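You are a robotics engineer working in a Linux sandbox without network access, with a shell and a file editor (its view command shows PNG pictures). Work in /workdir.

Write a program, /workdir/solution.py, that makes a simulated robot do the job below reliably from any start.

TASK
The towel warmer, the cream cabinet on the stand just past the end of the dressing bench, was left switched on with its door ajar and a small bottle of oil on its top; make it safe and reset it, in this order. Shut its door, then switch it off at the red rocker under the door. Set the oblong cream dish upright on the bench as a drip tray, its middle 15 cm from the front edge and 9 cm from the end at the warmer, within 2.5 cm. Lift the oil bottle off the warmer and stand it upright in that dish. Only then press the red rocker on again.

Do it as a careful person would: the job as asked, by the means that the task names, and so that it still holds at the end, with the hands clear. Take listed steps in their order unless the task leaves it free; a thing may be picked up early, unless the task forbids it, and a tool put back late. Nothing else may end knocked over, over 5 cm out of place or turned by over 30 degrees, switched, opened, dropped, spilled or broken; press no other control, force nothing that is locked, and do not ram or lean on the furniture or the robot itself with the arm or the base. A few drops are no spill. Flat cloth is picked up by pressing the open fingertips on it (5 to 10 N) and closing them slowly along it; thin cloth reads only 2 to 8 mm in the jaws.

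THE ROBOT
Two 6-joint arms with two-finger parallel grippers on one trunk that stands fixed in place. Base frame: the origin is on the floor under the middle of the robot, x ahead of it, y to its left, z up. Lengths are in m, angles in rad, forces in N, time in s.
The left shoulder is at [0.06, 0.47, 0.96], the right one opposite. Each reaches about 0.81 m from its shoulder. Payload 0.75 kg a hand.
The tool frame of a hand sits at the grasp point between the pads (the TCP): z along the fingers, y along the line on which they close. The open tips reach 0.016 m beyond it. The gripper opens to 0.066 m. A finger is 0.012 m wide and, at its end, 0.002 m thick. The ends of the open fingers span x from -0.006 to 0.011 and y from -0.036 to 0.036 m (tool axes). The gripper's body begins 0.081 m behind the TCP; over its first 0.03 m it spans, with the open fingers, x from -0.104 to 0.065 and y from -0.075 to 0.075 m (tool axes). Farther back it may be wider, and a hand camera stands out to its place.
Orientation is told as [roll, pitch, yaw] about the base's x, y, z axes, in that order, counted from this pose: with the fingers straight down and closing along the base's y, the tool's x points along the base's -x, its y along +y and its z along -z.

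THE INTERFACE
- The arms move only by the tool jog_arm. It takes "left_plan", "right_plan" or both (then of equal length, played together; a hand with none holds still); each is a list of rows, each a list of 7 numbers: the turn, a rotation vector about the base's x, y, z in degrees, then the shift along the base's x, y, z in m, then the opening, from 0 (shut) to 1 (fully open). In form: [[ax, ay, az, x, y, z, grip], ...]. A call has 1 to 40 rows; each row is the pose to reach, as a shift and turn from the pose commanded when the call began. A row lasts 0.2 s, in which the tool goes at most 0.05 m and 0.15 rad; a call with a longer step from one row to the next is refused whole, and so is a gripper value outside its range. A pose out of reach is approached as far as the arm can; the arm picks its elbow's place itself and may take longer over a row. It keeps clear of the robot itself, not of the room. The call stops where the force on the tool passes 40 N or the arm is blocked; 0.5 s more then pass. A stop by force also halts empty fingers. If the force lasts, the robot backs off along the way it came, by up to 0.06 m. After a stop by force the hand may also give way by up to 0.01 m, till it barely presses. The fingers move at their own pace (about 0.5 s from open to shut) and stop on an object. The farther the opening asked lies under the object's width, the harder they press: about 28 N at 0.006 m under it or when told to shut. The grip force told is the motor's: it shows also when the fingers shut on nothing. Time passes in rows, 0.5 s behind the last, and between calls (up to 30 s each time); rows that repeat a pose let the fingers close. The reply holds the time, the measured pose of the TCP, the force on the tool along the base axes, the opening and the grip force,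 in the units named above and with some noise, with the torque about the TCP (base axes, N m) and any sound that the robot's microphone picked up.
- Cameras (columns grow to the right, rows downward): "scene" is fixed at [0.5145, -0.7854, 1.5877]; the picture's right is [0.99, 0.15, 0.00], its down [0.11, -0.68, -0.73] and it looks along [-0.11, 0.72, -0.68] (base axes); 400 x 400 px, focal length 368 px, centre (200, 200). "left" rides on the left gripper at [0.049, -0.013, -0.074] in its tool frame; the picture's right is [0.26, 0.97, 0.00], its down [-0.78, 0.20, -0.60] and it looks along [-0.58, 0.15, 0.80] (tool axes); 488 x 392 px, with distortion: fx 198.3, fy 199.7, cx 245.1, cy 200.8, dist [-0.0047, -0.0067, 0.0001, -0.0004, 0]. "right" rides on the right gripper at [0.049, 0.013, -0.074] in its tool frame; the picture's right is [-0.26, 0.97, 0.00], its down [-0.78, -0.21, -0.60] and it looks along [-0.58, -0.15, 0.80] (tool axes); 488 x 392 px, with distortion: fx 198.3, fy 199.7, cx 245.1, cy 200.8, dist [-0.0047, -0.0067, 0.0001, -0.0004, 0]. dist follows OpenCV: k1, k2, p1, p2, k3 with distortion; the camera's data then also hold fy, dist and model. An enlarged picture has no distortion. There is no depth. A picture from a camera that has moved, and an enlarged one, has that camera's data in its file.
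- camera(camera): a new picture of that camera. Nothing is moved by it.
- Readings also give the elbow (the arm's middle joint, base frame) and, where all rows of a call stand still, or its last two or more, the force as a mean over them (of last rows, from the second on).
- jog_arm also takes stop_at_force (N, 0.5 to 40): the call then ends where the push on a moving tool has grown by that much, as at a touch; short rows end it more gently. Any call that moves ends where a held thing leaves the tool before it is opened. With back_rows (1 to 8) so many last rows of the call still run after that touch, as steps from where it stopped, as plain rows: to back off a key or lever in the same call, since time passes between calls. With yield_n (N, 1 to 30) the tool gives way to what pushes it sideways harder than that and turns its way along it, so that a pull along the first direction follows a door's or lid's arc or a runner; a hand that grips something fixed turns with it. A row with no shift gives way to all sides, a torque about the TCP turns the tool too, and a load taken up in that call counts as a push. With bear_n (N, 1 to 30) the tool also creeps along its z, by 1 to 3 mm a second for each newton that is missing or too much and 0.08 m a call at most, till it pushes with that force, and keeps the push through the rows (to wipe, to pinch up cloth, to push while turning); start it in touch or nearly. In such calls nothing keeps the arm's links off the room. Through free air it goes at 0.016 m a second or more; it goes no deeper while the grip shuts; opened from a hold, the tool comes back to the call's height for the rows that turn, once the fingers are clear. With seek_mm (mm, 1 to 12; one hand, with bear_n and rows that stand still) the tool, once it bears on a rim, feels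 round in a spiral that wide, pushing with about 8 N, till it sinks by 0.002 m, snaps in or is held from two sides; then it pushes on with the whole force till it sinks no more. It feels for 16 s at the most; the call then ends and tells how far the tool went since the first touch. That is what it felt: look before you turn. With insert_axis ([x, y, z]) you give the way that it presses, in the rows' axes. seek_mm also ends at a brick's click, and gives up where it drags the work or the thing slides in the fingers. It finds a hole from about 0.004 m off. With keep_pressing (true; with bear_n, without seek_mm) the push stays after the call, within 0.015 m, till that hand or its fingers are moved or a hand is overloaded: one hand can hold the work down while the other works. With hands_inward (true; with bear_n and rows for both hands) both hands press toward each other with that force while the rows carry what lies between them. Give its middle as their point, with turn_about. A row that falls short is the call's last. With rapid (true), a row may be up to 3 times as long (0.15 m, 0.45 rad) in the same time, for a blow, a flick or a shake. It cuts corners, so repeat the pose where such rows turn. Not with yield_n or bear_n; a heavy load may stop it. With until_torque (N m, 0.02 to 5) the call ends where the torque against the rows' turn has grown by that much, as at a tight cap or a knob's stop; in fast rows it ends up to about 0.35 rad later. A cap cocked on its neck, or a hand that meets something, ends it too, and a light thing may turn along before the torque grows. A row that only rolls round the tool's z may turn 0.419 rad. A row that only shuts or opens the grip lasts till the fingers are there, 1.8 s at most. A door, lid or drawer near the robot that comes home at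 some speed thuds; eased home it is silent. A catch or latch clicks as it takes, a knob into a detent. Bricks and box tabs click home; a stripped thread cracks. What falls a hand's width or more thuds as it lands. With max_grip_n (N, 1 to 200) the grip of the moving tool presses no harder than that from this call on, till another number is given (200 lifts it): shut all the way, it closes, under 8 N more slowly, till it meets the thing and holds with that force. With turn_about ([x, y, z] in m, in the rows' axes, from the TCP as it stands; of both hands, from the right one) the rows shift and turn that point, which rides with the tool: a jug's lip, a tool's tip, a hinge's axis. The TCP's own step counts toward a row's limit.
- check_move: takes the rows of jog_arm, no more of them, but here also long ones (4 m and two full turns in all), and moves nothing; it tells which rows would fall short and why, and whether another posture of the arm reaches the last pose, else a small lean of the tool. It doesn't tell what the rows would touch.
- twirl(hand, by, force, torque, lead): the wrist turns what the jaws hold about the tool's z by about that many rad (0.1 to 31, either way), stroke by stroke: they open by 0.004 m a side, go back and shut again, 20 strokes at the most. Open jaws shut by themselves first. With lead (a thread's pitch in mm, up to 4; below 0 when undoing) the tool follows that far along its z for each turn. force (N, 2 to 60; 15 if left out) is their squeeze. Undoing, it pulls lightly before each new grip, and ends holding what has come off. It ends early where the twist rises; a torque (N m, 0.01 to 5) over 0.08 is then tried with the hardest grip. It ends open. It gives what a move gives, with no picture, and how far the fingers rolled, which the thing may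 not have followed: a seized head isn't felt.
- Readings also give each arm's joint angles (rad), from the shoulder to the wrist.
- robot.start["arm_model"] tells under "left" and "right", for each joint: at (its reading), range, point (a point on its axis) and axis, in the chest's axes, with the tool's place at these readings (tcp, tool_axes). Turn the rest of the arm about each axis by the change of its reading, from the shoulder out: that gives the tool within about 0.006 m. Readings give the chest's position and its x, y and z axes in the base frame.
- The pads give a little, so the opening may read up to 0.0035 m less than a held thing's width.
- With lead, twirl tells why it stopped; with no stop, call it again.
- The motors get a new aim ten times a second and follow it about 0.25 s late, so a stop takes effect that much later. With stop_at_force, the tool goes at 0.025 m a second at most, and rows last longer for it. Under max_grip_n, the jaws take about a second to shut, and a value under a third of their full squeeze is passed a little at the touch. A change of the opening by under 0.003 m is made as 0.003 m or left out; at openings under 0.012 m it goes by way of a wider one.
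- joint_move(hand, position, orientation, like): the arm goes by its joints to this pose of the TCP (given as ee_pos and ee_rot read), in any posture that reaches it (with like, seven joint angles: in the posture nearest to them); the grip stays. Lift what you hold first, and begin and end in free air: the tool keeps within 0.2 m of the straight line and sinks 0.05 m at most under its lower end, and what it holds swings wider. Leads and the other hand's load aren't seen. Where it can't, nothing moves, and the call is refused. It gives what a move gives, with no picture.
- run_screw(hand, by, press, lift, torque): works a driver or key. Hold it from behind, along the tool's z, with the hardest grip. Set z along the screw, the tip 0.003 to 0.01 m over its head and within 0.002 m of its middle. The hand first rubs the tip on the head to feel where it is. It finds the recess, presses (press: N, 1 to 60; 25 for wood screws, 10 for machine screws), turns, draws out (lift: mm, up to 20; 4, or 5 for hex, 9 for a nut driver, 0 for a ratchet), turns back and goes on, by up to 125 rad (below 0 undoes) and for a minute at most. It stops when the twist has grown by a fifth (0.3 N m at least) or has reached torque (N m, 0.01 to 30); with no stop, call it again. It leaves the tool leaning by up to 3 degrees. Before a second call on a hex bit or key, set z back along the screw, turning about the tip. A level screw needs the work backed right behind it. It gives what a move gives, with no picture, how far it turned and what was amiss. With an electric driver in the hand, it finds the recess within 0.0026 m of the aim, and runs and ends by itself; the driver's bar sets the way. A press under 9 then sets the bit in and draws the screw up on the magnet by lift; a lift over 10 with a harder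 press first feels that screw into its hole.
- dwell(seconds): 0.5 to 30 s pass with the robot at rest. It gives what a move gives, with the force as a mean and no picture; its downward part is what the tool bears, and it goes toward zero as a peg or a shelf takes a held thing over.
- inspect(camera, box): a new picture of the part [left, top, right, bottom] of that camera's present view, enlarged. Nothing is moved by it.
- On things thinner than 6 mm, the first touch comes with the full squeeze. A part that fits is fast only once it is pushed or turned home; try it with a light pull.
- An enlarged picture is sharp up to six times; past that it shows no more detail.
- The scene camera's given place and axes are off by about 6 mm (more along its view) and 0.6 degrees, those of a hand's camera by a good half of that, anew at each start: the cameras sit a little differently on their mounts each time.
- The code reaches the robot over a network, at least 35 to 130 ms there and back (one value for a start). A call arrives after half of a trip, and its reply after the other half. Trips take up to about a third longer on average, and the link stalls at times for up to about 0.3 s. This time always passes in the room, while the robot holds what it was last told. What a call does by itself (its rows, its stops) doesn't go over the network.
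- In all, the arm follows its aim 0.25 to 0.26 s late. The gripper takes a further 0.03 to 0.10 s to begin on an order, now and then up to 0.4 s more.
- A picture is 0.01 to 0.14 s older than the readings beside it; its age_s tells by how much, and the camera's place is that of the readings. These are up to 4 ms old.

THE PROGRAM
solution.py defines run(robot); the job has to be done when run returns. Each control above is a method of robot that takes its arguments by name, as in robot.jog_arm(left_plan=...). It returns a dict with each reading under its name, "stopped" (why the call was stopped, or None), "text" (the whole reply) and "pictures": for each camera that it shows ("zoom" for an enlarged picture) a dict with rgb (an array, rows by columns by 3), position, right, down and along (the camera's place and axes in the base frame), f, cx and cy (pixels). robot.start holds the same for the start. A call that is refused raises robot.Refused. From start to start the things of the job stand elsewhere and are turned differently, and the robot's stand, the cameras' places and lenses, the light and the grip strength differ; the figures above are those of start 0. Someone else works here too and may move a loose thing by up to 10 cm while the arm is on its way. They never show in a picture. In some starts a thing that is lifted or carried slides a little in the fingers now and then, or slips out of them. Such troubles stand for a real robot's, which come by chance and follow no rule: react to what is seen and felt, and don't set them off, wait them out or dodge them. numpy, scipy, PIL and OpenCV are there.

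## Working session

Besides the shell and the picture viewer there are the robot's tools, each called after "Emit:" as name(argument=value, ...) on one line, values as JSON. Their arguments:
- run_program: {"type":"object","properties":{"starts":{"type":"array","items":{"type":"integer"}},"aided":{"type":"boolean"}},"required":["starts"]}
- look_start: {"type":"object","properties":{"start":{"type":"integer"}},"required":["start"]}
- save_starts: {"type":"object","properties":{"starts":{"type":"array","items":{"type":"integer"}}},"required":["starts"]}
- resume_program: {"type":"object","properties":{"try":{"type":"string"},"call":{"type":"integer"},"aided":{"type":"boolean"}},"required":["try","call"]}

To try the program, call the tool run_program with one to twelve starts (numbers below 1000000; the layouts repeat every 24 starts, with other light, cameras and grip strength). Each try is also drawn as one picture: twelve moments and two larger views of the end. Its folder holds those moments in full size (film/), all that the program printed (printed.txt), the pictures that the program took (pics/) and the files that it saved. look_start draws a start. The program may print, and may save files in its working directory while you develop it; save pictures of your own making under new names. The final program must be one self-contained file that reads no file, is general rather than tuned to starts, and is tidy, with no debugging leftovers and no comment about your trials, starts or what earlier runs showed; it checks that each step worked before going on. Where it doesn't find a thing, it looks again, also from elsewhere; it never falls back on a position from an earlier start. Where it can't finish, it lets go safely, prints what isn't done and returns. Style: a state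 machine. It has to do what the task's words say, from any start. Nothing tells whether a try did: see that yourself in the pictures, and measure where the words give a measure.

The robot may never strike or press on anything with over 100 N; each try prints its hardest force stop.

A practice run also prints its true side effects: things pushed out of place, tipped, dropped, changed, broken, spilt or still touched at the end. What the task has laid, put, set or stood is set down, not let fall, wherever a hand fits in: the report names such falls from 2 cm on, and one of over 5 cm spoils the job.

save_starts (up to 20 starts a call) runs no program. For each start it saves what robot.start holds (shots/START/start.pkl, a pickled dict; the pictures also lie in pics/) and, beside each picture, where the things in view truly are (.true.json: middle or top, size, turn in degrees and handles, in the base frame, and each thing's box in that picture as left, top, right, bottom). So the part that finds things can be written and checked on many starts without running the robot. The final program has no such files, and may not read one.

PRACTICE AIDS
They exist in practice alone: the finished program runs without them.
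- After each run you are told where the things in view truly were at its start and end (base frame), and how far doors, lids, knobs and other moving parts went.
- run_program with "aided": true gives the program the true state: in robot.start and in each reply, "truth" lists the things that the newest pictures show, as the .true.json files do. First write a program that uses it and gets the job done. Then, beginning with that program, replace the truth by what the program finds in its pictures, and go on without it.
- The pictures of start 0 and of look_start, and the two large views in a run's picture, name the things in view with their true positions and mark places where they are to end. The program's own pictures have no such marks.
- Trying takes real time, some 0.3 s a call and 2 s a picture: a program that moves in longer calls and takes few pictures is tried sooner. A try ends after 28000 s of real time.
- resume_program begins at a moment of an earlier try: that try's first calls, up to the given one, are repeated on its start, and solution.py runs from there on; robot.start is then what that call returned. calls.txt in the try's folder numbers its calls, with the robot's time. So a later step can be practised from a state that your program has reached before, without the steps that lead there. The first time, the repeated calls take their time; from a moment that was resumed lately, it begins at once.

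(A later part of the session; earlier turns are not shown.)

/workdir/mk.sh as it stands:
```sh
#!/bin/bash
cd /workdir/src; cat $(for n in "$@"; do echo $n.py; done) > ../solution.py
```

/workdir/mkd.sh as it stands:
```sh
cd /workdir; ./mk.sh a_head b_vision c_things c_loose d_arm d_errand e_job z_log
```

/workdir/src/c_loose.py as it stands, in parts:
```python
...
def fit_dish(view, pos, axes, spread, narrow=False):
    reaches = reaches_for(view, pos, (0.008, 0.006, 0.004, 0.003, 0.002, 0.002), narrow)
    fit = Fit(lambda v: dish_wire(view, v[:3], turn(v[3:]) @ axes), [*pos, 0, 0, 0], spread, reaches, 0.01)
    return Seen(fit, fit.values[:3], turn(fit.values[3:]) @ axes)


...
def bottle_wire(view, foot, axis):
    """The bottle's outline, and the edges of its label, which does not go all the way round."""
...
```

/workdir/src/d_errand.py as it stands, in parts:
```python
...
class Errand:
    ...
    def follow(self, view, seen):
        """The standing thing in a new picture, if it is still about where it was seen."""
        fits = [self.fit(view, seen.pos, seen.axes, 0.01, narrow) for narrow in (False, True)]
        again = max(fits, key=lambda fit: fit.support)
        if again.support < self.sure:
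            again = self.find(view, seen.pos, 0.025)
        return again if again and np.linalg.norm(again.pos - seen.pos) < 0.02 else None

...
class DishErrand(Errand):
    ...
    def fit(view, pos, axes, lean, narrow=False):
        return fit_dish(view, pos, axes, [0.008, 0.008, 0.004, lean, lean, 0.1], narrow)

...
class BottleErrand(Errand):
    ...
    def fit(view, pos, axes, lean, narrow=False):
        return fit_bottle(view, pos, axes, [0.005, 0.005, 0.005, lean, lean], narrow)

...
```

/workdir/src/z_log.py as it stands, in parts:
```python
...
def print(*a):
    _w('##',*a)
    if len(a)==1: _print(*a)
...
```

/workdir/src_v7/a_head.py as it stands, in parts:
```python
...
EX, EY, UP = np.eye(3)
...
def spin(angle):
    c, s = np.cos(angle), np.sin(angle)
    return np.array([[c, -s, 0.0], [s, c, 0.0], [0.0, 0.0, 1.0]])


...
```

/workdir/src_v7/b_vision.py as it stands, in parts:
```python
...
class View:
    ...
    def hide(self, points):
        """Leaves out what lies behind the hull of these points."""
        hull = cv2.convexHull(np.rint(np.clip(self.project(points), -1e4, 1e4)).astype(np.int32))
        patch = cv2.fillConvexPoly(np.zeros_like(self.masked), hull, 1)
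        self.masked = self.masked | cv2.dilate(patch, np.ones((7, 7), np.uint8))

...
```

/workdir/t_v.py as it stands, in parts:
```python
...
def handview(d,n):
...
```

```bash
cd /workdir; cat src/e_job.py
```

```text
# ------------------------------------------------------------------ the job

# Places in the bench's frame and in the warmer's. Only the left arm reaches the warmer's top and
# only the right one the dish, so the bottle changes hands standing on the warmer's stand.
DISH_PLACE = (0.15, -0.09, BENCH_TOP)
ROCKER, LAMP = (0.012, -0.358, 0.834), (0.006, 0.0355, 0.0)
HANDOVER = (-0.055, -0.52, STAND_TOP)
WAY_DOWN = ((-0.085, -0.49, WARMER_TOP + 0.02), (-0.08, -0.53, 0.98), (-0.08, -0.53, 0.85))
OVER_RIM = BENCH_TOP + DISH_HEIGHT + 0.016
FINGERTIP = np.array([-0.0016, 0.0, 0.0158])
PRESS_TILT = np.radians(27)
STEPS = ("shut the door", "switch off", "set the dish", "stand the bottle", "switch on")


def apart(a, b):
    return np.linalg.norm((a - b)[:2])


class Job:
    """The states of the job. Each returns the name of the next one or raises Trouble."""

    def __init__(self, robot):
        self.robot = robot
        self.left, self.right = Arm(robot, "left", 0.0), Arm(robot, "right", -1.1)
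        self.room = self.dish = self.bottle = self.errand = None
        self.differ = np.zeros(3)  # where the right hand sees things, less where the fixed camera does
        self.done = set()

    def scene(self):
        """The fixed camera's whole view at twice its size, with the arms out of the way."""
        self.left.park()
        self.right.park()
        plain = self.robot.camera(camera="scene")["pictures"]["scene"]
        height, width = (size // 2 for size in plain["rgb"].shape[:2])
        tiles = []
        for top, left in itertools.product((0, height), (0, width)):
            zoom = self.robot.inspect(camera="scene", box=[left, top, left + width, top + height])["pictures"]["zoom"]
            small = cv2.resize(zoom["rgb"], (width, height), interpolation=cv2.INTER_AREA)
            gain = np.median((plain["rgb"][top:top + height, left:left + width] + 1.0) / (small + 1.0), axis=(0, 1))
            tiles.append({**zoom, "rgb": zoom["rgb"] * gain})
        rgb = np.vstack([np.hstack([tile["rgb"] for tile in row]) for row in (tiles[:2], tiles[2:])])
        view = View({**tiles[0], "rgb": np.clip(rgb, 0, 255).astype(np.uint8)})
        return view.nudged(self.room.nudge) if self.room else view

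    def survey(self):
        room = Room(self.scene())
        if not room.found:
            self.left.rest, self.right.rest = self.left.rest - 0.15, self.right.rest + 0.7
            raise Trouble("the warmer and the bench are not made out")
        self.room = room
        for arm in (self.left, self.right):
            arm.room = spin(room.corner[2])
            arm.calibrate()
        return "shut the door"

    # ---- the door and the rocker

    def shut_door(self):
        arm, room = self.left, self.room

        def on_door(angle, out):
            return arm.bringing(0.016 * UP, place(room.warmer - [0, 0, angle], (-out, -0.17, 1.07)), np.radians(35))

        arm.grip(0.0)
        arm.reach_out(*on_door(room.door, 0.05))
        arm.look(learn=True)
        arm.glide(*on_door(room.door, 0.02), pace=0.008, learn=False)
        felt_home = arm.feel(*on_door(0.0, -0.04), pace=0.005, give=0.014)
        arm.back_off(0.04)
        room.door = door_angle(self.scene(), room.warmer)
        if not felt_home or room.door > 0.045:
            raise Trouble("the door is not shut")
        self.done.add("shut the door")
        return "switch off"

    def at_rocker(self, face, offset):
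        """The pose with the fingertips that far from the rocker's face, in the warmer's axes.

        Their edge is square to the front, which keeps the knuckles off the overhanging door, and the
        hand is banked away from the door's handle.
        """
        yaw = self.room.warmer[2]
        axes = attitude(yaw, PRESS_TILT, np.radians(-25))
        return face + spin(yaw) @ offset - axes @ FINGERTIP, axes

    def sight_rocker(self):
        arm, warmer = self.left, self.room.warmer
        guess = place(warmer, ROCKER)
        arm.reach_out(*arm.bringing(FINGERTIP, guess + spin(warmer[2]) @ (-0.08, 0.0, 0.04), PRESS_TILT))
        arm.look(learn=True)
        for offset in ((-0.075, 0.012, 0.05), (-0.1, 0.04, 0.06), (-0.1, -0.015, 0.07)):
            arm.glide(*self.at_rocker(guess, offset))
            face = find_rocker(arm.look(learn=True), guess, spin(warmer[2])[:, 0])
            if face is not None:
                face = fit_rocker(arm.zoom(face, 0.035), face, warmer[2])
            if face is not None:
                return self.close_on_rocker(face)
        raise Trouble("the rocker is not found")

    def close_on_rocker(self, face):
        """Brings the hand just before the rocker; returns where its face shows from there."""
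        self.left.glide(*self.at_rocker(face, (-0.055, 0.012, 0.043)))
        self.left.settle(*self.at_rocker(face, (-0.04, 0.008, 0.036)), pace=0.008)
        face = fit_rocker(self.left.zoom(face, 0.03), face, self.room.warmer[2])
        if face is None:
            raise Trouble("the rocker does not show from close by")
        return face

    def switch(self, on):
        """Presses the rocker, its left half for on and its right half for off, till the lamp agrees."""
        arm = self.left
        arm.grip(0.0)
        face = self.sight_rocker()
        for aside in np.array([0.0058, 0.0078, 0.0038, 0.0098]) * (1 if on else -1):
            for gap in (0.022, 0.009):
                arm.glide(*self.at_rocker(face, (-gap, aside, 0.003)), pace=0.006)
            arm.feel(*self.at_rocker(face, (0.016, aside, 0.003)), pace=0.0015, give=0.006)
            arm.glide(*self.at_rocker(face, (-0.03, aside, 0.003)), pace=0.008, learn=False)
            face = self.close_on_rocker(face)
            lamp = face + spin(self.room.warmer[2]) @ LAMP
            if lamp_lit(arm.zoom(lamp, 0.018), lamp) is on:
                return
        raise Trouble("the lamp does not show the warmer " + ("on" if on else "off"))

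    def switch_off(self):
        self.switch(False)
        self.done.add("switch off")
        return "take stock"

    def switch_on(self):
        self.switch(True)
        self.done.add("switch on")
        return "look over"

    # ---- the dish and the bottle

    def dish_errand(self):
        return DishErrand(self.right, place(self.room.corner, DISH_PLACE), self.room.corner[2])

    def bottle_errand(self, arm, *feet):
        """An errand in which that arm reaches the bottle at all these places, or None.

        The right hand comes steeply over the bench, the left one flatly onto the warmer's top.
        """
        def poses(tilt):
            return [arm.bringing(np.zeros(3), np.array([*foot[:2], max(foot[2] + 0.02, OVER_RIM) + CAP_MIDDLE]), tilt)
                    for foot in feet]

        tilt = arm.steepest(poses, *((54, 40) if arm is self.right else (13, 8)))
        return None if tilt is None else BottleErrand(arm, tilt)

    def locate_dish(self, view):
        corner = self.room.corner
        dish = find_dish(view, place(corner, (0.17, -0.25, 0.0)), (0.17, 0.25))
        for spot in (DISH_PLACE, (0.15, -0.25, BENCH_TOP), (0.15, -0.42, BENCH_TOP)):
            dish = dish or self.dish_errand().go_and_see(place(corner, spot))
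        if dish is None:
            raise Trouble("the dish is not found")
        return dish

    def locate_bottle(self, view):
        """One picture does not tell the bottle's height, so each surface is searched within its own bounds."""
        warmer, corner = self.room.warmer, self.room.corner
        in_dish = np.array([*self.dish.pos[:2], BENCH_TOP + RIB_TOP])
        bottle = None
        for foot, span in ((place(warmer, (0.155, -0.205, WARMER_TOP)), (0.16, 0.21)),
                           (place(warmer, (0.02, -0.49, STAND_TOP)), (0.125, 0.075)), (in_dish, 0.04),
                           (place(corner, (0.14, -0.14, BENCH_TOP)), 0.14)):
            bottle = bottle or find_bottle(view, foot, span)
        for arm, foot, span in ((self.right, in_dish, 0.04), (self.right, place(warmer, HANDOVER), 0.05),
                                (self.left, place(warmer, (0.06, -0.3, WARMER_TOP)), 0.13)):
            errand = self.bottle_errand(arm, foot)
            if errand and not bottle:
                bottle = errand.go_and_see(foot + self.differ * (arm is self.right), span)
                arm.park()
        if bottle is None:
            raise Trouble("the bottle is not found standing")
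        return bottle

    def take_stock(self):
        """Looks where the dish and the bottle stand, and chooses the next step from that."""
        self.done -= {"set the dish", "stand the bottle"}
        view, goal = self.scene(), place(self.room.corner, DISH_PLACE)
        self.dish = self.locate_dish(view)
        if apart(self.dish.pos, goal) < 0.02:
            self.done.add("set the dish")
        self.bottle = self.locate_bottle(view)
        inside = (np.abs((self.bottle.pos - self.dish.pos) @ self.dish.axes) < [0.04, 0.025, 0.03]).all()
        if apart(self.dish.pos, goal) > (0.02 if inside else 0.014):
            return "empty the dish" if inside else "set the dish"
        if inside and self.bottle.tilt < 0.095:
            self.done.add("stand the bottle")
            return "switch on"
        near = self.bottle.pos[2] < 1.0 and self.bottle_errand(self.right, self.bottle.pos)
        return "stand the bottle" if near else "fetch the bottle"

    def look_over(self):
        """Ends the job, unless something was moved meanwhile; then the warmer goes off again first."""
        view, before = self.scene(), (self.dish, self.bottle)
        now = (self.locate_dish(view), self.locate_bottle(view))
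        if all(apart(new.pos, old.pos) < 0.015 for new, old in zip(now, before)):
            return "withdraw"
        self.done -= {"set the dish", "stand the bottle", "switch on"}
        return "switch off"

    def start(self, errand, guess):
        """Begins an errand; returns its thing as the hand camera sees it."""
        if errand is None:
            raise Trouble("the place is out of reach")
        self.errand = errand
        seen = errand.go_and_see(guess)
        if seen is None:
            raise Trouble(f"the hand camera does not find the {errand.name}")
        return seen

    def set_dish(self):
        errand = self.dish_errand()
        dish = self.start(errand, self.dish.pos + self.differ)
        if apart(dish.pos, self.dish.pos) < 0.035:
            self.differ = (dish.pos - self.dish.pos) * [1, 1, 0]
        goal = np.array([*(errand.goal + self.differ)[:2], dish.pos[2]])
        errand.pick(dish)
        errand.carry(goal + errand.LIFT * UP, 0.01)
        errand.lower(goal)
        return "take stock"

    def fetch_bottle(self):
        errand, warmer = self.bottle_errand(self.left, self.bottle.pos), self.room.warmer
        bottle = self.start(errand, self.bottle.pos)
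        errand.pick(bottle)
        for spot in WAY_DOWN:
            if spot[2] < bottle.pos[2] + 0.07:
                errand.carry(place(warmer, spot))
        errand.carry(place(warmer, HANDOVER) + 0.025 * UP, 0.01)
        errand.lower(place(warmer, HANDOVER))
        return "take stock"

    def lift_over_dish(self, target):
        """Takes the bottle with the right hand and lifts it higher than the dish's rim."""
        errand = self.bottle_errand(self.right, self.bottle.pos, target)
        bottle = self.start(errand, self.bottle.pos + self.differ)
        errand.pick(bottle)
        errand.carry(np.array([*errand.taken.pos[:2], OVER_RIM]))
        return errand

    def stand_bottle(self):
        """The bottle stands upright only midway between two of the dish's ribs, so that is checked at touch."""
        errand, guess = self.lift_over_dish(self.dish.pos), self.dish.pos + self.differ
        beside = guess + spin(self.right.bearing(guess)) @ [-0.04, 0.07, 0.0]
        errand.carry(np.array([*beside[:2], OVER_RIM]))
        dish = find_dish(errand.look_past(), guess, 0.03)
        if dish is None or apart(dish.pos, guess) > 0.022:
            raise Trouble("the dish is not at its place")
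        errand.carry(np.array([*dish.pos[:2], OVER_RIM]), 0.01)
        # Pressing down pushes the soft arm a little outward.
        dish, aside = self.dish_under(errand, dish), -0.002 * spin(self.right.bearing(dish.pos))[:, 0]
        for leeway in np.linspace(0.002, 0.0045, 6):
            errand.touch_down(dish.pos + RIB_TOP * UP + aside)
            errand.measure_hold()
            dish, (foot, axes) = self.dish_under(errand, dish), errand.held()
            miss = foot - dish.pos - RIB_TOP * UP
            if (np.abs(miss @ dish.axes) < [leeway, 0.008, 0.005]).all() and axes[2, 2] > np.cos(0.1):
                errand.let_go()
                return "take stock"
            aside -= miss * [0.4, 0.4, 0.0]
        raise Trouble("the bottle does not come to stand between the ribs")

    @staticmethod
    def dish_under(errand, dish):
        """The dish as it shows now past the held bottle."""
        again = DishErrand.fit(errand.look_past(), dish.pos, dish.axes, 0.01)
        if again.support < 0.35 or apart(again.pos, dish.pos) > 0.008:
            raise Trouble("the dish has moved")
        return again

    def empty_dish(self):
        stand = place(self.room.warmer, HANDOVER) + self.differ
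        errand = self.lift_over_dish(stand)
        errand.carry(np.array([*stand[:2], OVER_RIM]))
        errand.lower(stand)
        return "take stock"

    def free_hands(self):
        """Sets down whatever is still held."""
        if self.errand and self.errand.hold:
            self.errand.put_back()

    def withdraw(self):
        self.left.park()
        self.right.park()


def run(robot):
    job = Job(robot)
    # Each state with its action, the state that follows trouble, and how often it may be entered.
    states = {
        "survey": (job.survey, "survey", 3),
        "shut the door": (job.shut_door, "shut the door", 3),
        "switch off": (job.switch_off, "switch off", 4),
        "take stock": (job.take_stock, "take stock", 20),
        "set the dish": (job.set_dish, "take stock", 6),
        "fetch the bottle": (job.fetch_bottle, "take stock", 4),
        "stand the bottle": (job.stand_bottle, "take stock", 5),
        "empty the dish": (job.empty_dish, "take stock", 3),
        "switch on": (job.switch_on, "switch on", 4),
        "look over": (job.look_over, "look over", 3),
        "withdraw": (job.withdraw, "withdraw", 3),
    }
    state, entered, troubles = "survey", collections.Counter(), 0
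    while state and entered["withdraw"] < states["withdraw"][2]:
        if entered[state] >= states[state][2] or troubles >= 4:
            state = "withdraw"
        action, after_trouble, _ = states[state]
        entered[state] += 1
        try:
            job.free_hands()
            state, troubles = action(), 0
        except (Trouble, robot.Refused, ValueError) as trouble:
            print(f"{state}: {trouble}")
            state, troubles = after_trouble, troubles + 1
    missing = [step for step in STEPS if step not in job.done]
    print("not done: " + ", ".join(missing) if missing else "done")
```

```bash
cd /workdir; ls runs | sed 's/_start.*//' | sort | uniq -c | tr '\n' ' '; echo; ls runs/034_start44; cat runs/034_start44/printed.txt | tail -20; tail -25 runs/034_start44/log.txt | cut -c1-220; cat judge.py; cat src/z_log.py
```

```text
      1 003       1 004       1 005      12 006       1 007       4 008       1 009       1 010       3 011       3 012       4 013       4 014       4 015       1 016       6 017      12 018      12 019      12 020      12 021      12 022       8 025      12 026      12 027      12 028       4 029      12 030       1 031       1 033      12 034 
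calls.txt
film
film.png
log.pkl
log.txt
pics
printed.txt
solution.py
zlog.pkl
fetch the bottle: the left arm was stopped in row 17 (left hand): the held thing left the tool; the commanded pose is now the measured one
take stock: the bottle has left the fingers
take stock: the bottle is not found standing
take stock: the bottle is not found standing
not done: stand the bottle, switch on
[201] t=248.2 r glide p=[ 0.5109 -0.072   0.9372] err=[-0.8  1.8 -3. ] rot=0.1 w=0.0659 F=[-0.9, 1.5, -7.8] 
[202] look right off=[-0.2  0.1  0.1  1.1  0.4  1.4]
[203] t=249.9 r glide p=[ 0.4844 -0.1012  0.9729] err=[ 2.2 -1.5  1.7] rot=0.4 w=0.0659 F=[12.7, 12.5, -2.4] 
[204] look right off=[-0.2  0.1  0.1  1.1  0.4  1.4]
[205] t=251.7 r glide p=[ 0.5111 -0.1383  0.9724] err=[-0.6  2.7  1.2] rot=0.3 w=0.0659 F=[14.6, 13.1, 0.1] 
[206] look right off=[-0.2  0.1  0.1  1.1  0.4  1.4]
[207] t=253.8 r glide p=[ 0.4455 -0.0689  0.9717] err=[ 0.4 -3.8  0.5] rot=0.4 w=0.0659 F=[-10.4, -12.8, -2.3] 
[208] look right off=[-0.3  0.1  0.1  1.1  0.4  1.4]
[208] sight bottle None
[209] t=257.8 r glide p=[ 0.2286 -0.2975  1.1617] err=[ 2.4 -0.3  1.6] rot=1.1 w=0.0659 F=[-0.8, 1.2, -8.8] 
[211] t=261.9 l grip p=[0.2942 0.471  1.1615]  w=0.0659 F=[2.9, -0.7, 0.8] 
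[213] t=267.3 l glide p=[0.5722 0.2334 1.214 ] err=[ 0.5  0.1 -3.3] rot=0.8 w=0.0659 F=[-12.6, 6.6, -5.4] 
[214] t=268.0 l glide p=[0.5726 0.2329 1.2177] err=[ 0.9 -0.3  0.4] rot=0.5 w=0.0659 F=[16.2, -8.6, 6.4] 
[215] look left off=[-0.6 -0.  -0.   2.1 -0.8 -1.6]
[216] t=269.8 l glide p=[0.5275 0.254  1.2157] err=[ 1.1 -0.3 -0. ] rot=0.3 w=0.0659 F=[14.5, -5.3, 5.4] 
[217] look left off=[-0.6 -0.  -0.   2.1 -0.8 -1.6]
[218] t=271.6 l glide p=[0.5015 0.2141 1.2162] err=[-1.5 -0.8  0.5] rot=0.2 w=0.0659 F=[12.9, -8.2, 5.2] 
[219] look left off=[-0.6 -0.  -0.   2.1 -0.8 -1.6]
[220] t=273.9 l glide p=[0.5408 0.2972 1.2174] err=[-0.3 -0.3  1.7] rot=0.2 w=0.0659 F=[-11.6, 5.6, -6.3] 
[221] look left off=[-0.6 -0.  -0.   2.1 -0.7 -1.6]
[221] sight bottle None
[222] t=278.7 l glide p=[0.2864 0.3842 1.1576] err=[ 0.7 -4.6 -2.5] rot=2.4 w=0.0659 F=[3.0, -1.3, 5.5] 
## take stock: the bottle is not found standing
===== withdraw
## not done: stand the bottle, switch on
import sys,glob,re,numpy as np
for d in sorted(glob.glob(f'runs/{sys.argv[1]}_*')):
    t=open(d+'/log.txt').read()
    B=re.findall(r'truth bottle (\[.*?\]) (\d+)',t);D=re.findall(r'truth p dish (\[.*?\]) (\d+)',t)
    b0,b,dd=np.array(eval(B[0][0])),np.array(eval(B[-1][0])),np.array(eval(D[-1][0]))
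    st=' '.join(x[:2]+x.split('_')[-1][:1] for x in re.findall(r'===== (\w+)',t) if x not in('survey','take_stock','look_over','withdraw'))
    print(d.split('start')[1],'dish',np.round((dd-b0-[-0.03,-0.372,0])[:2]*1e3),'bottle',np.round((b-dd)*1e3),B[-1][1],st,re.findall(r'## ([a-z ]+:.*)',t),'KEPT'*('KEPT' in t))


import pickle, sys, traceback
LOG=[];ZLOG=[];_out=open('log.txt','w')
def _w(*a): _print(*a,file=_out,flush=True)
_print=print
def print(*a):
    _w('##',*a)
    if len(a)==1: _print(*a)
def _wrap(name):
    f=getattr(Arm,name)
    def g(self,*a,**k):
        try: return f(self,*a,**k)
        finally:
            p,R=self.pose
            extra=''
            if name in('glide','feel'): extra=f'err={np.round((p-a[0])*1e3,1)} rot={np.degrees(np.linalg.norm(rotvec(R@a[1].T))):.1f}'
            if name=='_play' and sys._getframe(1).f_code.co_name=='feel': extra=f"lag={np.round((p-sys._getframe(1).f_locals['point'])*1e3,1)}"
            if name!='_play' or extra:
                r=self.last
                _w(f"[{N[0]}] t={r['time_s']} {self.side[0]} {name} p={np.round(p,4)} {extra} w={self.width} F={r[self.side+'_wrist_force']}",self.stopped or '',*[l for l in r['text'].split('\n') if 'heard' in l])
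    setattr(Arm,name,g)
_note=Arm._note
def _n(self,r): self.last=r;_note(self,r)
Arm._note=_n
for _k in('glide','feel','grip','_play'): _wrap(_k)
def _wl(name):
    f=getattr(Arm,name)
    def g(self,*a,**k):
        v=f(self,*a,**k)
        (LOG if name=='look' else ZLOG).append((N[0],self.side,v.pos,v.axes,self.width,self.pose,self.offsets))
        if k.get('learn'): _w(f'[{N[0]}] {name} {self.side} off={np.degrees(self.offsets).round(1)}')
        return v
    setattr(Arm,name,g)
_wl('look');_wl('zoom')
def _we(name):
    f=getattr(Errand,name)
    def g(self,*a,**k):
        h=self.hold;r=f(self,*a,**k)
        if name=='measure_hold':
            _w(f'[{N[0]}] hold {self.name} d={np.round((self.hold[0]-h[0])*1e3,1)} turn={np.degrees(rotvec(self.hold[1]@h[1].T)).round(1)} up={self.held()[1][:,2].round(3)} foot={self.held()[0].round(4)}','KEPT' if self.hold is h else '', max(SUP[-21:]) if self.name=='dish' else '')
        else: _w(f'[{N[0]}] {name} {self.name}',r and (r.pos.round(4),round(float(r.yaw),3),round(float(r.support),2),round(float(np.degrees(r.tilt)),1)))
        return r
    setattr(Errand,name,g)
for _k in('sight','follow','measure_hold'): _we(_k)
SUP=[];_si=Seen.__init__
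def _s(self,*a): _si(self,*a);SUP.append(round(float(self.support),2))
Seen.__init__=_s
def _wj(name):
    f=getattr(Job,name)
    def g(self): _w('=====',name);return f(self)
    setattr(Job,name,g)
for _k in('survey','shut_door','switch_off','switch_on','take_stock','set_dish','fetch_bottle','stand_bottle','empty_dish','look_over','withdraw'): _wj(_k)
_du=Job.dish_under
def _d(errand,dish):
    r=_du(errand,dish)
    _w(f'[{N[0]}] under foot={errand.held()[0].round(4)} up={errand.held()[1][:,2].round(3)} dish={r.pos.round(4)} sup={r.support:.2f} miss={((errand.held()[0]-r.pos-RIB_TOP*UP)@r.axes*1e3).round(1)}')
    return r
Job.dish_under=staticmethod(_d)
N=[0];T={}
class _R:
    def __init__(s,r): s._r=r;s.start=r.start;s.Refused=r.Refused
    def __getattr__(s,k):
        f=getattr(s._r,k)
        def g(**kw):
            N[0]+=1;r=f(**kw)
            for t in r.get('truth',[]):
                if t['name'] in('soap dish','oil dropper bottle','lid','towel warmer switch'):
                    v=(t.get('centre'),t.get('tilt',t.get('now')))
                    if T.get(t['name'])!=v: T[t['name']]=v;_w('      truth',t['name'][-6:],*v)
            return r
        return g
_run=run
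def run(robot):
    np.set_printoptions(suppress=True,linewidth=200,precision=4)
    try: _run(_R(robot))
    except Exception: _print('EXC',traceback.format_exc().strip().split('\n')[-1][:200]);_w(traceback.format_exc())
    pickle.dump(LOG,open('log.pkl','wb'));pickle.dump(ZLOG,open('zlog.pkl','wb'))
```

```bash
cd /workdir; grep -l "left the tool\|left the fingers" runs/*/printed.txt | while read f; do echo $f $(grep -m1 "left the tool\|left the fingers" $f | cut -c1-70); done; echo; grep -n "===== fetch" -A60 runs/034_start44/log.txt | cut -c1-200 | head -75
```

```text
runs/018_start22/printed.txt set the dish: the right arm was stopped in row 10 (right hand): the he
runs/019_start31/printed.txt set the dish: the right arm was stopped in row 6 (right hand): the hel
runs/021_start44/printed.txt fetch the bottle: the left arm was stopped in row 15 (left hand): the
runs/022_start54/printed.txt set the dish: the right arm was stopped in row 1 (right hand): the hel
runs/028_start78/printed.txt stand the bottle: the right arm was stopped in row 4 (right hand): the
runs/030_start126/printed.txt set the dish: the right arm was stopped in row 4 (right hand): the hel
runs/034_start33/printed.txt set the dish: the right arm was stopped in row 3 (right hand): the hel
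runs/034_start44/printed.txt fetch the bottle: the left arm was stopped in row 17 (left hand): the
runs/034_start78/printed.txt set the dish: the right arm was stopped in row 3 (right hand): the hel

118:===== fetch_bottle
119-[116] t=123.2 l grip p=[0.3012 0.4687 1.1633]  w=0.0655 F=[-1.4, -0.5, -1.0] 
120-[118] t=128.6 l glide p=[0.5765 0.2385 1.2138] err=[ 1.2  1.2 -3.1] rot=0.8 w=0.0655 F=[-13.3, 4.4, -5.3] 
121-[119] t=129.3 l glide p=[0.5776 0.2372 1.2149] err=[ 2.2 -0.1 -2. ] rot=0.3 w=0.0655 F=[13.8, -6.6, 5.7] 
122-[120] look left off=[-0.5 -0.  -0.   2.1 -0.7 -1.5]
123-[120] sight bottle (array([0.6817, 0.1931, 1.1396]), -0.0, 1.0, 3.8)
124-[121] t=131.2 l grip p=[0.5758 0.2341 1.2152]  w=0.0655 F=[12.0, -5.2, 4.5] 
125-[122] t=133.0 l glide p=[0.6407 0.2154 1.213 ] err=[ 1.5  2.5 -0.6] rot=1.1 w=0.0655 F=[-18.3, 7.9, -7.3] 
126-[123] follow bottle (array([0.6821, 0.1941, 1.1402]), -0.0, 0.98, 3.7)
127-[124] t=134.3 l glide p=[0.6613 0.2017 1.2098] err=[-1.5 -1.5 -0.9] rot=0.9 w=0.0655 F=[-19.3, 6.8, -8.5] 
128-[125] follow bottle (array([0.6825, 0.1939, 1.1406]), -0.0, 0.92, 3.5)
129-[126] t=136.0 l glide p=[0.6837 0.1912 1.2074] err=[-1.  -2.1 -0.3] rot=1.7 w=0.0655 F=[-23.0, 8.4, -8.6] 
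130-[127] follow bottle (array([0.6828, 0.1938, 1.1406]), -0.0, 0.73, 3.0)
131-      truth bottle [0.68, 0.189, 1.18] 1
132-      truth lid [0.68, 0.19, 1.215] 1
133-[128] t=138.7 l grip p=[0.6848 0.1927 1.2084]  w=0.0194 F=[-18.4, 9.6, -2.2] 
134-      truth bottle [0.678, 0.188, 1.192] 2
135-      truth lid [0.677, 0.189, 1.226] 2
136-[129] t=140.1 l glide p=[0.6821 0.1919 1.2196] err=[ 1.7 -0.4 -7.8] rot=1.1 w=0.0194 F=[17.3, -5.8, 1.6] 
137-      truth bottle [0.675, 0.189, 1.191] 6
138-      truth lid [0.672, 0.191, 1.225] 6
139-[130] t=141.0 l glide p=[0.6789 0.1921 1.2287] err=[-1.4 -0.2  1.3] rot=0.5 w=0.0209 F=[4.4, -1.6, -6.4] 
140-      truth bottle [0.675, 0.189, 1.19] 7
141-      truth lid [0.671, 0.191, 1.224] 7
142-[131] hold bottle d=[ 1.4 -2.6  1.8] turn=[-0.4 -4.  -1. ] up=[-0.064  0.038  0.997] foot=[0.6823 0.1908 1.1604]  
143-      truth bottle [0.288, -0.145, 0.025] 74
144-[132] t=146.1 l glide p=[ 0.5276 -0.0024  1.232 ] err=[1.3 1.7 3.6] rot=0.3 w=0.0 F=[-4.2, 2.6, -4.8] stopped in row 17 (left hand): the held thing left the tool; the commanded pose is now the mea
145-## fetch the bottle: the left arm was stopped in row 17 (left hand): the held thing left the tool; the commanded pose is now the measured one
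146-## take stock: the bottle has left the fingers
147-===== take_stock
148-      truth bottle [0.278, -0.149, 0.016] 90
149-[134] t=151.1 l glide p=[0.2281 0.3006 1.1618] err=[-0.6  1.2  1.7] rot=0.5 w=0.0 F=[8.6, -6.3, 8.7] 
150-[141] t=157.0 r grip p=[ 0.1679 -0.6798  1.1659]  w=0.0659 F=[-0.8, 4.0, -4.3] 
151-[143] t=163.3 r glide p=[ 0.5957 -0.205   1.0005] err=[-3.2  1.7 -1.5] rot=0.7 w=0.0659 F=[-15.4, -9.3, -3.4] 
152-[144] t=164.2 r glide p=[ 0.6008 -0.2068  1.0034] err=[ 1.8 -0.1  1.5] rot=0.2 w=0.0659 F=[-16.6, -8.0, -2.5] 
153-[145] look right off=[-0.3  0.1  0.1  1.   0.4  1.4]
154-[146] t=165.7 r glide p=[ 0.5664 -0.2247  1.0321] err=[ 1.8 -1.2 -2.1] rot=0.4 w=0.0659 F=[17.1, 7.5, 0.6] 
155-[147] look right off=[-0.2  0.1  0.1  1.   0.3  1.5]
156-[148] t=167.3 r glide p=[ 0.5847 -0.2693  1.034 ] err=[ 2.2  2.1 -0.1] rot=0.6 w=0.0659 F=[18.5, 8.2, 3.8] 
157-[149] look right off=[-0.1  0.1  0.1  1.   0.4  1.5]
158-[150] t=169.5 r glide p=[ 0.5365 -0.1821  1.0337] err=[-1.3 -2.1 -0.4] rot=0.4 w=0.0659 F=[-2.1, -2.0, 2.3] 
159-[151] look right off=[0.  0.1 0.1 1.  0.4 1.6]
160-[151] sight bottle None
161-[152] t=173.1 r glide p=[ 0.2629 -0.3456  1.1633] err=[-2.  -0.1  3.2] rot=0.7 w=0.0659 F=[1.3, 0.7, -8.0] 
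162-[154] t=176.9 r grip p=[ 0.1683 -0.6853  1.1555]  w=0.0659 F=[1.5, 0.8, 6.4] 
163-[156] t=183.8 r glide p=[ 0.5083 -0.0756  0.939 ] err=[-3.4 -1.8 -1.3] rot=0.6 w=0.0659 F=[-13.0, -9.9, 0.0] 
164-[157] t=184.6 r glide p=[ 0.5127 -0.0738  0.9385] err=[ 0.9 -0.  -1.8] rot=0.9 w=0.0659 F=[-12.8, -11.3, 0.7] 
165-[158] look right off=[-0.2  0.1  0.1  1.1  0.3  1.4]
166-[159] t=186.2 r glide p=[ 0.4842 -0.1012  0.9672] err=[ 2.  -1.5 -3.9] rot=0.3 w=0.0659 F=[13.1, 12.0, -3.0] 
167-[160] look right off=[-0.2  0.1  0.1  1.   0.3  1.5]
168-[161] t=187.9 r glide p=[ 0.5118 -0.1457  0.9717] err=[ 0.  -4.7  0.5] rot=0.6 w=0.0659 F=[9.9, 5.7, -4.6] 
169-[162] look right off=[-0.2  0.1  0.1  1.1  0.3  1.4]
170-[163] t=190.1 r glide p=[ 0.4445 -0.0616  0.9734] err=[-0.7  3.4  2.2] rot=1.1 w=0.0659 F=[-11.5, -12.1, -3.5] 
171-[164] look right off=[-0.2  0.1  0.1  1.1  0.3  1.4]
172-[164] sight bottle None
173-[165] t=193.8 r glide p=[ 0.225  -0.2945  1.1611] err=[0.5 1.  1. ] rot=0.7 w=0.0659 F=[-0.6, 1.4, -8.9] 
174-[167] t=198.3 l grip p=[0.3036 0.4705 1.1554]  w=0.0659 F=[-1.5, 0.6, -0.8] 
175-[169] t=203.7 l glide p=[0.5684 0.2266 1.2152] err=[-3.3 -6.7 -2.1] rot=1.3 w=0.0659 F=[-10.9, 6.2, -5.4] 
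176-[170] t=204.5 l glide p=[0.5721 0.232  1.2187] err=[ 0.4 -1.3  1.4] rot=1.2 w=0.0659 F=[-13.3, 6.1, -5.4] 
177-[171] look left off=[-0.6 -0.  -0.   2.1 -0.7 -1.6]
178-[172] t=206.3 l glide p=[0.5288 0.2545 1.2149] err=[ 2.5  0.3 -0.8] rot=0.4 w=0.0659 F=[13.3, -5.9, 5.5] 
```

```bash
cd /workdir; cp -r src src_v8; python - <<'E'
import re
p='src/d_errand.py';t=open(p).read()
t=t.replace("""        fits = [self.fit(view, seen.pos, seen.axes, 0.01, narrow) for narrow in (False, True)]
""","""        fits = [self.fit(view, seen.pos, axes, 0.01, narrow)
                for axes, narrow in itertools.product((seen.axes, spin(seen.yaw)), (False, True))]
""")
open(p,'w').write(t)
p='src/e_job.py';t=open(p).read()
t=t.replace("again.support < 0.35 or","again.support < 0.25 or")
open(p,'w').write(t)
E
diff -r src src_v8; awk 'length>120' src/[a-e]_*.py; cat t_v.py | head -40; cat dev.py
```

```text
diff -r src/d_errand.py src_v8/d_errand.py
34,35c34
<         fits = [self.fit(view, seen.pos, axes, 0.01, narrow)
<                 for axes, narrow in itertools.product((seen.axes, spin(seen.yaw)), (False, True))]
---
>         fits = [self.fit(view, seen.pos, seen.axes, 0.01, narrow) for narrow in (False, True)]
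diff -r src/e_job.py src_v8/e_job.py
272c272
<         if again.support < 0.25 or apart(again.pos, dish.pos) > 0.008:
---
>         if again.support < 0.35 or apart(again.pos, dish.pos) > 0.008:
from dev import *
import pickle,json
g=load('a_head','b_vision','c_things','c_loose','d_arm');globals().update(g)
def handview(d,n):
    LOG=pickle.load(open(d+'/log.pkl','rb'))
    for c,side,pos,axes,w,pose,off in LOG:
        if c==n:
            k=[x[0] for x in LOG if x[1]==side].index(n)
            f=[x for x in sorted(glob.glob(d+f'/pics/*{side}.png')) if '/000_' not in x][k]
            v=View(loadpic(f));p,R=pose
            v=hide_fingers(v.posed((pos-p)@R,R.T@axes),w)
            return v.posed(pos,axes),pose
if __name__=='__main__':
    ims=[]
    for d,n,p in (('runs/021_start41',81,[0.5922,-0.2014,0.8475]),('runs/021_start41',83,[0.5922,-0.2014,0.8475]),('runs/021_start57',82,[0.5516,-0.3365,0.8536]),('runs/021_start57',84,[0.5516,-0.3365,0.8536])):
        v,pose=handview(d,n)
        s=fit_dish(v,np.array(p),np.eye(3),[0.008,0.008,0.004,0.01,0.01,0.1])
        print(s.pos,s.support,s.fit.support('rim'),s.fit.support('ribs'),s.fit.hits.sum(),s.fit.seen.sum(),s.fit.wire.usable.sum(),np.degrees(np.arcsin(-pose[1][2,2])))
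        ims.append(dw(s.fit))
    r=Room(View(mosaic2('runs/021_start57',3)));print(r.warmer,r.corner,[r.fit.support(k) for k in('front','end')])
    ims.append(dw(r.fit)[400:800,150:638])
    r=Room(View(mosaic2('runs/020_start33',3)));print(r.warmer,r.corner,[r.fit.support(k) for k in('front','end')])
    ims.append(dw(r.fit)[400:800,150:638])
    sheet(ims,2)
import glob
from util import *
def load(*names):
    g={}
    exec(compile('\n'.join(open(f'/workdir/src/{n}.py').read() for n in names),'src','exec'),g)
    return g
def draw(m,fit=None,img=None,scale=1):
    view,P,T,S,U=m
    im=(view.rgb if img is None else img).copy()
    if scale!=1 and img is None: im=cv2.resize(im,None,fx=scale,fy=scale,interpolation=cv2.INTER_CUBIC)
    px=(view.project(P)+0.5)*scale-0.5
    for k,(p,u) in enumerate(zip(px,U)):
        if u and np.abs(p).max()<5000:
            col=(0,255,0) if fit is None or fit.hits[k] else (255,0,0)
            cv2.circle(im,(int(p[0]*16),int(p[1]*16)),20,col,-1,cv2.LINE_AA,4)
    return im
def sheet(ims,cols,out='v/a.png',scale=1):
    ims=[cv2.resize(i,None,fx=scale,fy=scale,interpolation=cv2.INTER_AREA) for i in ims]
    h=max(i.shape[0] for i in ims);w=max(i.shape[1] for i in ims)
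    M=np.zeros((h*((len(ims)+cols-1)//cols),w*cols,3),np.uint8)
    for k,i in enumerate(ims): M[k//cols*h:k//cols*h+i.shape[0],k%cols*w:k%cols*w+i.shape[1]]=i
    Image.fromarray(M).save(out)
def mosaic2(d,first=1):
    c=mosaic(d,first);base=loadpic(d+'/pics/000_scene.png')['rgb'].astype(np.float32)
    im=c['rgb'].astype(np.float32)
    for r in (0,1):
        for k in (0,1):
            t=im[r*400:r*400+400,k*400:k*400+400];b=base[r*200:r*200+200,k*200:k*200+200]
            t*=np.median((b+1)/(cv2.resize(t,(200,200),interpolation=cv2.INTER_AREA)+1),axis=(0,1))
    c['rgb']=np.clip(im,0,255).astype(np.uint8);return c
def dw(fit,scale=1,img=None):
    w=fit.wire;return draw((w.view,w.points,0,0,fit.seen),fit,img,scale)
def crop(fit,size=300,pad=1.35):
    w=fit.wire;px=w.view.project(w.points[w.usable]);c=(px.min(0)+px.max(0))/2;h=max(np.ptp(px,axis=0).max()*pad/2,8);k=size/2/h
    im=cv2.warpAffine(w.view.rgb,np.array([[k,0,size/2-k*c[0]],[0,k,size/2-k*c[1]]]),(size,size),flags=cv2.INTER_CUBIC)
    for p,u,hit in zip((w.view.project(w.points)-c)*k+size/2,fit.seen,fit.hits):
        if u: cv2.circle(im,(int(p[0]*16),int(p[1]*16)),20,(0,255,0) if hit else (255,0,0),-1,cv2.LINE_AA,4)
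    return im
def bundle(g,model,D0,SD,views,starts,spread,faint=.012,its=5,reaches=(12,8,5,4,3)):
    names=list(D0);D=dict(D0);C=[np.array(s,float) for s in starts];spread=np.array(spread);m=len(spread);n=len(names);N=n+m*len(views)
    for it in range(its):
        fits=[g['Fit'](lambda c:model(v,c,D),C[k],spread,reaches if it<2 else (4,3),faint,starts[k]) for k,v in enumerate(views)];C=[f.values for f in fits]
        J=[];O=[];W=[]
        for k,v in enumerate(views):
            w=model(v,C[k],D);px,nr=w.view.normals(w.points,w.tangents);off,con=g['find_edges'](w.view,px,nr,w.tones,max(7-2*it,3));j=np.zeros((len(px),N))
            for i,nm in enumerate(names):
                D2=dict(D);D2[nm]+=1e-6;w2=model(v,C[k],D2);j[:,i]=((w2.view.project(w2.points)-px)*nr).sum(1)*1e6
            for i in range(m):
                c=C[k].copy();c[i]+=1e-6;w2=model(v,c,D);j[:,n+m*k+i]=((w2.view.project(w2.points)-px)*nr).sum(1)*1e6
            J.append(j);O.append(off);W.append(w.usable&w.view.shows(px)&(con>faint))
        J=np.vstack(J);O=np.concatenate(O);W=np.concatenate(W);miss=O
        sig=np.r_[np.broadcast_to(SD,n),np.tile(spread,len(views))];cur=np.r_[[D[a]-D0[a] for a in names],np.concatenate(C)-np.concatenate(starts)]
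        for wd in (5,3,2,1.5,1,1,1):
            ww=W/(1+(miss/wd)**2)**2*.25
            st=np.linalg.solve((J.T*ww)@J+np.diag(1/sig**2),(J.T*ww)@O-cur/sig**2);miss=O-J@st
        for i,nm in enumerate(names): D[nm]+=st[i]
        C=[C[k]+st[n+m*k:n+m*k+m] for k in range(len(views))]
    print({k:round(float(v),4) for k,v in D.items()},[round(float(f.support()),2) for f in fits],np.median(abs(miss[W])))
    return D,np.array(C),fits
def scene_of(d,k=0):
    """k-th scene picture of a run, as Job.scene builds it."""
    import itertools
    f=sorted(glob.glob(d+'/pics/*.png'));i=[j for j,x in enumerate(f) if x.endswith('scene.png') and '/000_' not in x][k]
    plain=loadpic(f[i]);h,w=(s//2 for s in plain['rgb'].shape[:2]);tiles=[]
    for j,(top,left) in enumerate(itertools.product((0,h),(0,w))):
        z=loadpic(f[i+1+j]);small=cv2.resize(z['rgb'],(w,h),interpolation=cv2.INTER_AREA)
        gain=np.median((plain['rgb'][top:top+h,left:left+w]+1.)/(small+1.),axis=(0,1));tiles.append({**z,'rgb':z['rgb']*gain})
    rgb=np.vstack([np.hstack([t['rgb'] for t in row]) for row in (tiles[:2],tiles[2:])])
    return {**tiles[0],'rgb':np.clip(rgb,0,255).astype(np.uint8)}
```

```bash
cd /workdir; cat > t_du.py <<'E'
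from t_v import *
import re
rng=np.random.default_rng(0);S=[];G=[]
for d in sorted(glob.glob('runs/034_*')):
    t=open(d+'/log.txt').read()
    for n,foot,dish in re.findall(r'\[(\d+)\] under foot=\[(.*?)\].*?dish=\[(.*?)\]',t)[:2]:
        v,pose=handview(d,int(n));foot=np.array(foot.split(),float);dish=np.array(dish.split(),float)
        v.hide(bottle_wire(v,foot,UP).points)
        best=max((fit_dish(v,dish,spin(y),[0.008,0.008,0.004,0.01,0.01,0.1]) for y in (-.15,0,.15)),key=lambda s:s.support)
        G.append(round(best.support,2))
        for k in range(8):
            a=rng.uniform(0,6.3);r=rng.uniform(.02,.1);p=dish+r*np.array([np.cos(a),np.sin(a),0])
            s=fit_dish(v,p,best.axes,[0.008,0.008,0.004,0.01,0.01,0.1])
            S.append(s.support*(np.linalg.norm((s.pos-p)[:2])<0.008))
S=np.array(S);print(G);print(len(S),[(th,(S>=th).mean().round(2)) for th in (.2,.25,.3,.35,.4)])
E
python t_du.py
```

```text
[np.float64(0.51), np.float64(0.65), np.float64(0.5), np.float64(0.63), np.float64(0.59), np.float64(0.65), np.float64(0.57), np.float64(0.74), np.float64(0.79), np.float64(0.87), np.float64(0.47), np.float64(0.68), np.float64(0.72), np.float64(0.84), np.float64(0.81), np.float64(0.91), np.float64(0.57), np.float64(0.68), np.float64(0.44), np.float64(0.59), np.float64(0.41), np.float64(0.63)]
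176 [(0.2, np.float64(0.12)), (0.25, np.float64(0.06)), (0.3, np.float64(0.04)), (0.35, np.float64(0.01)), (0.4, np.float64(0.01))]
```

```bash
cd /workdir; ./mkd.sh; python -c "import ast;ast.parse(open('solution.py').read())"
```

```text
(no output)
```

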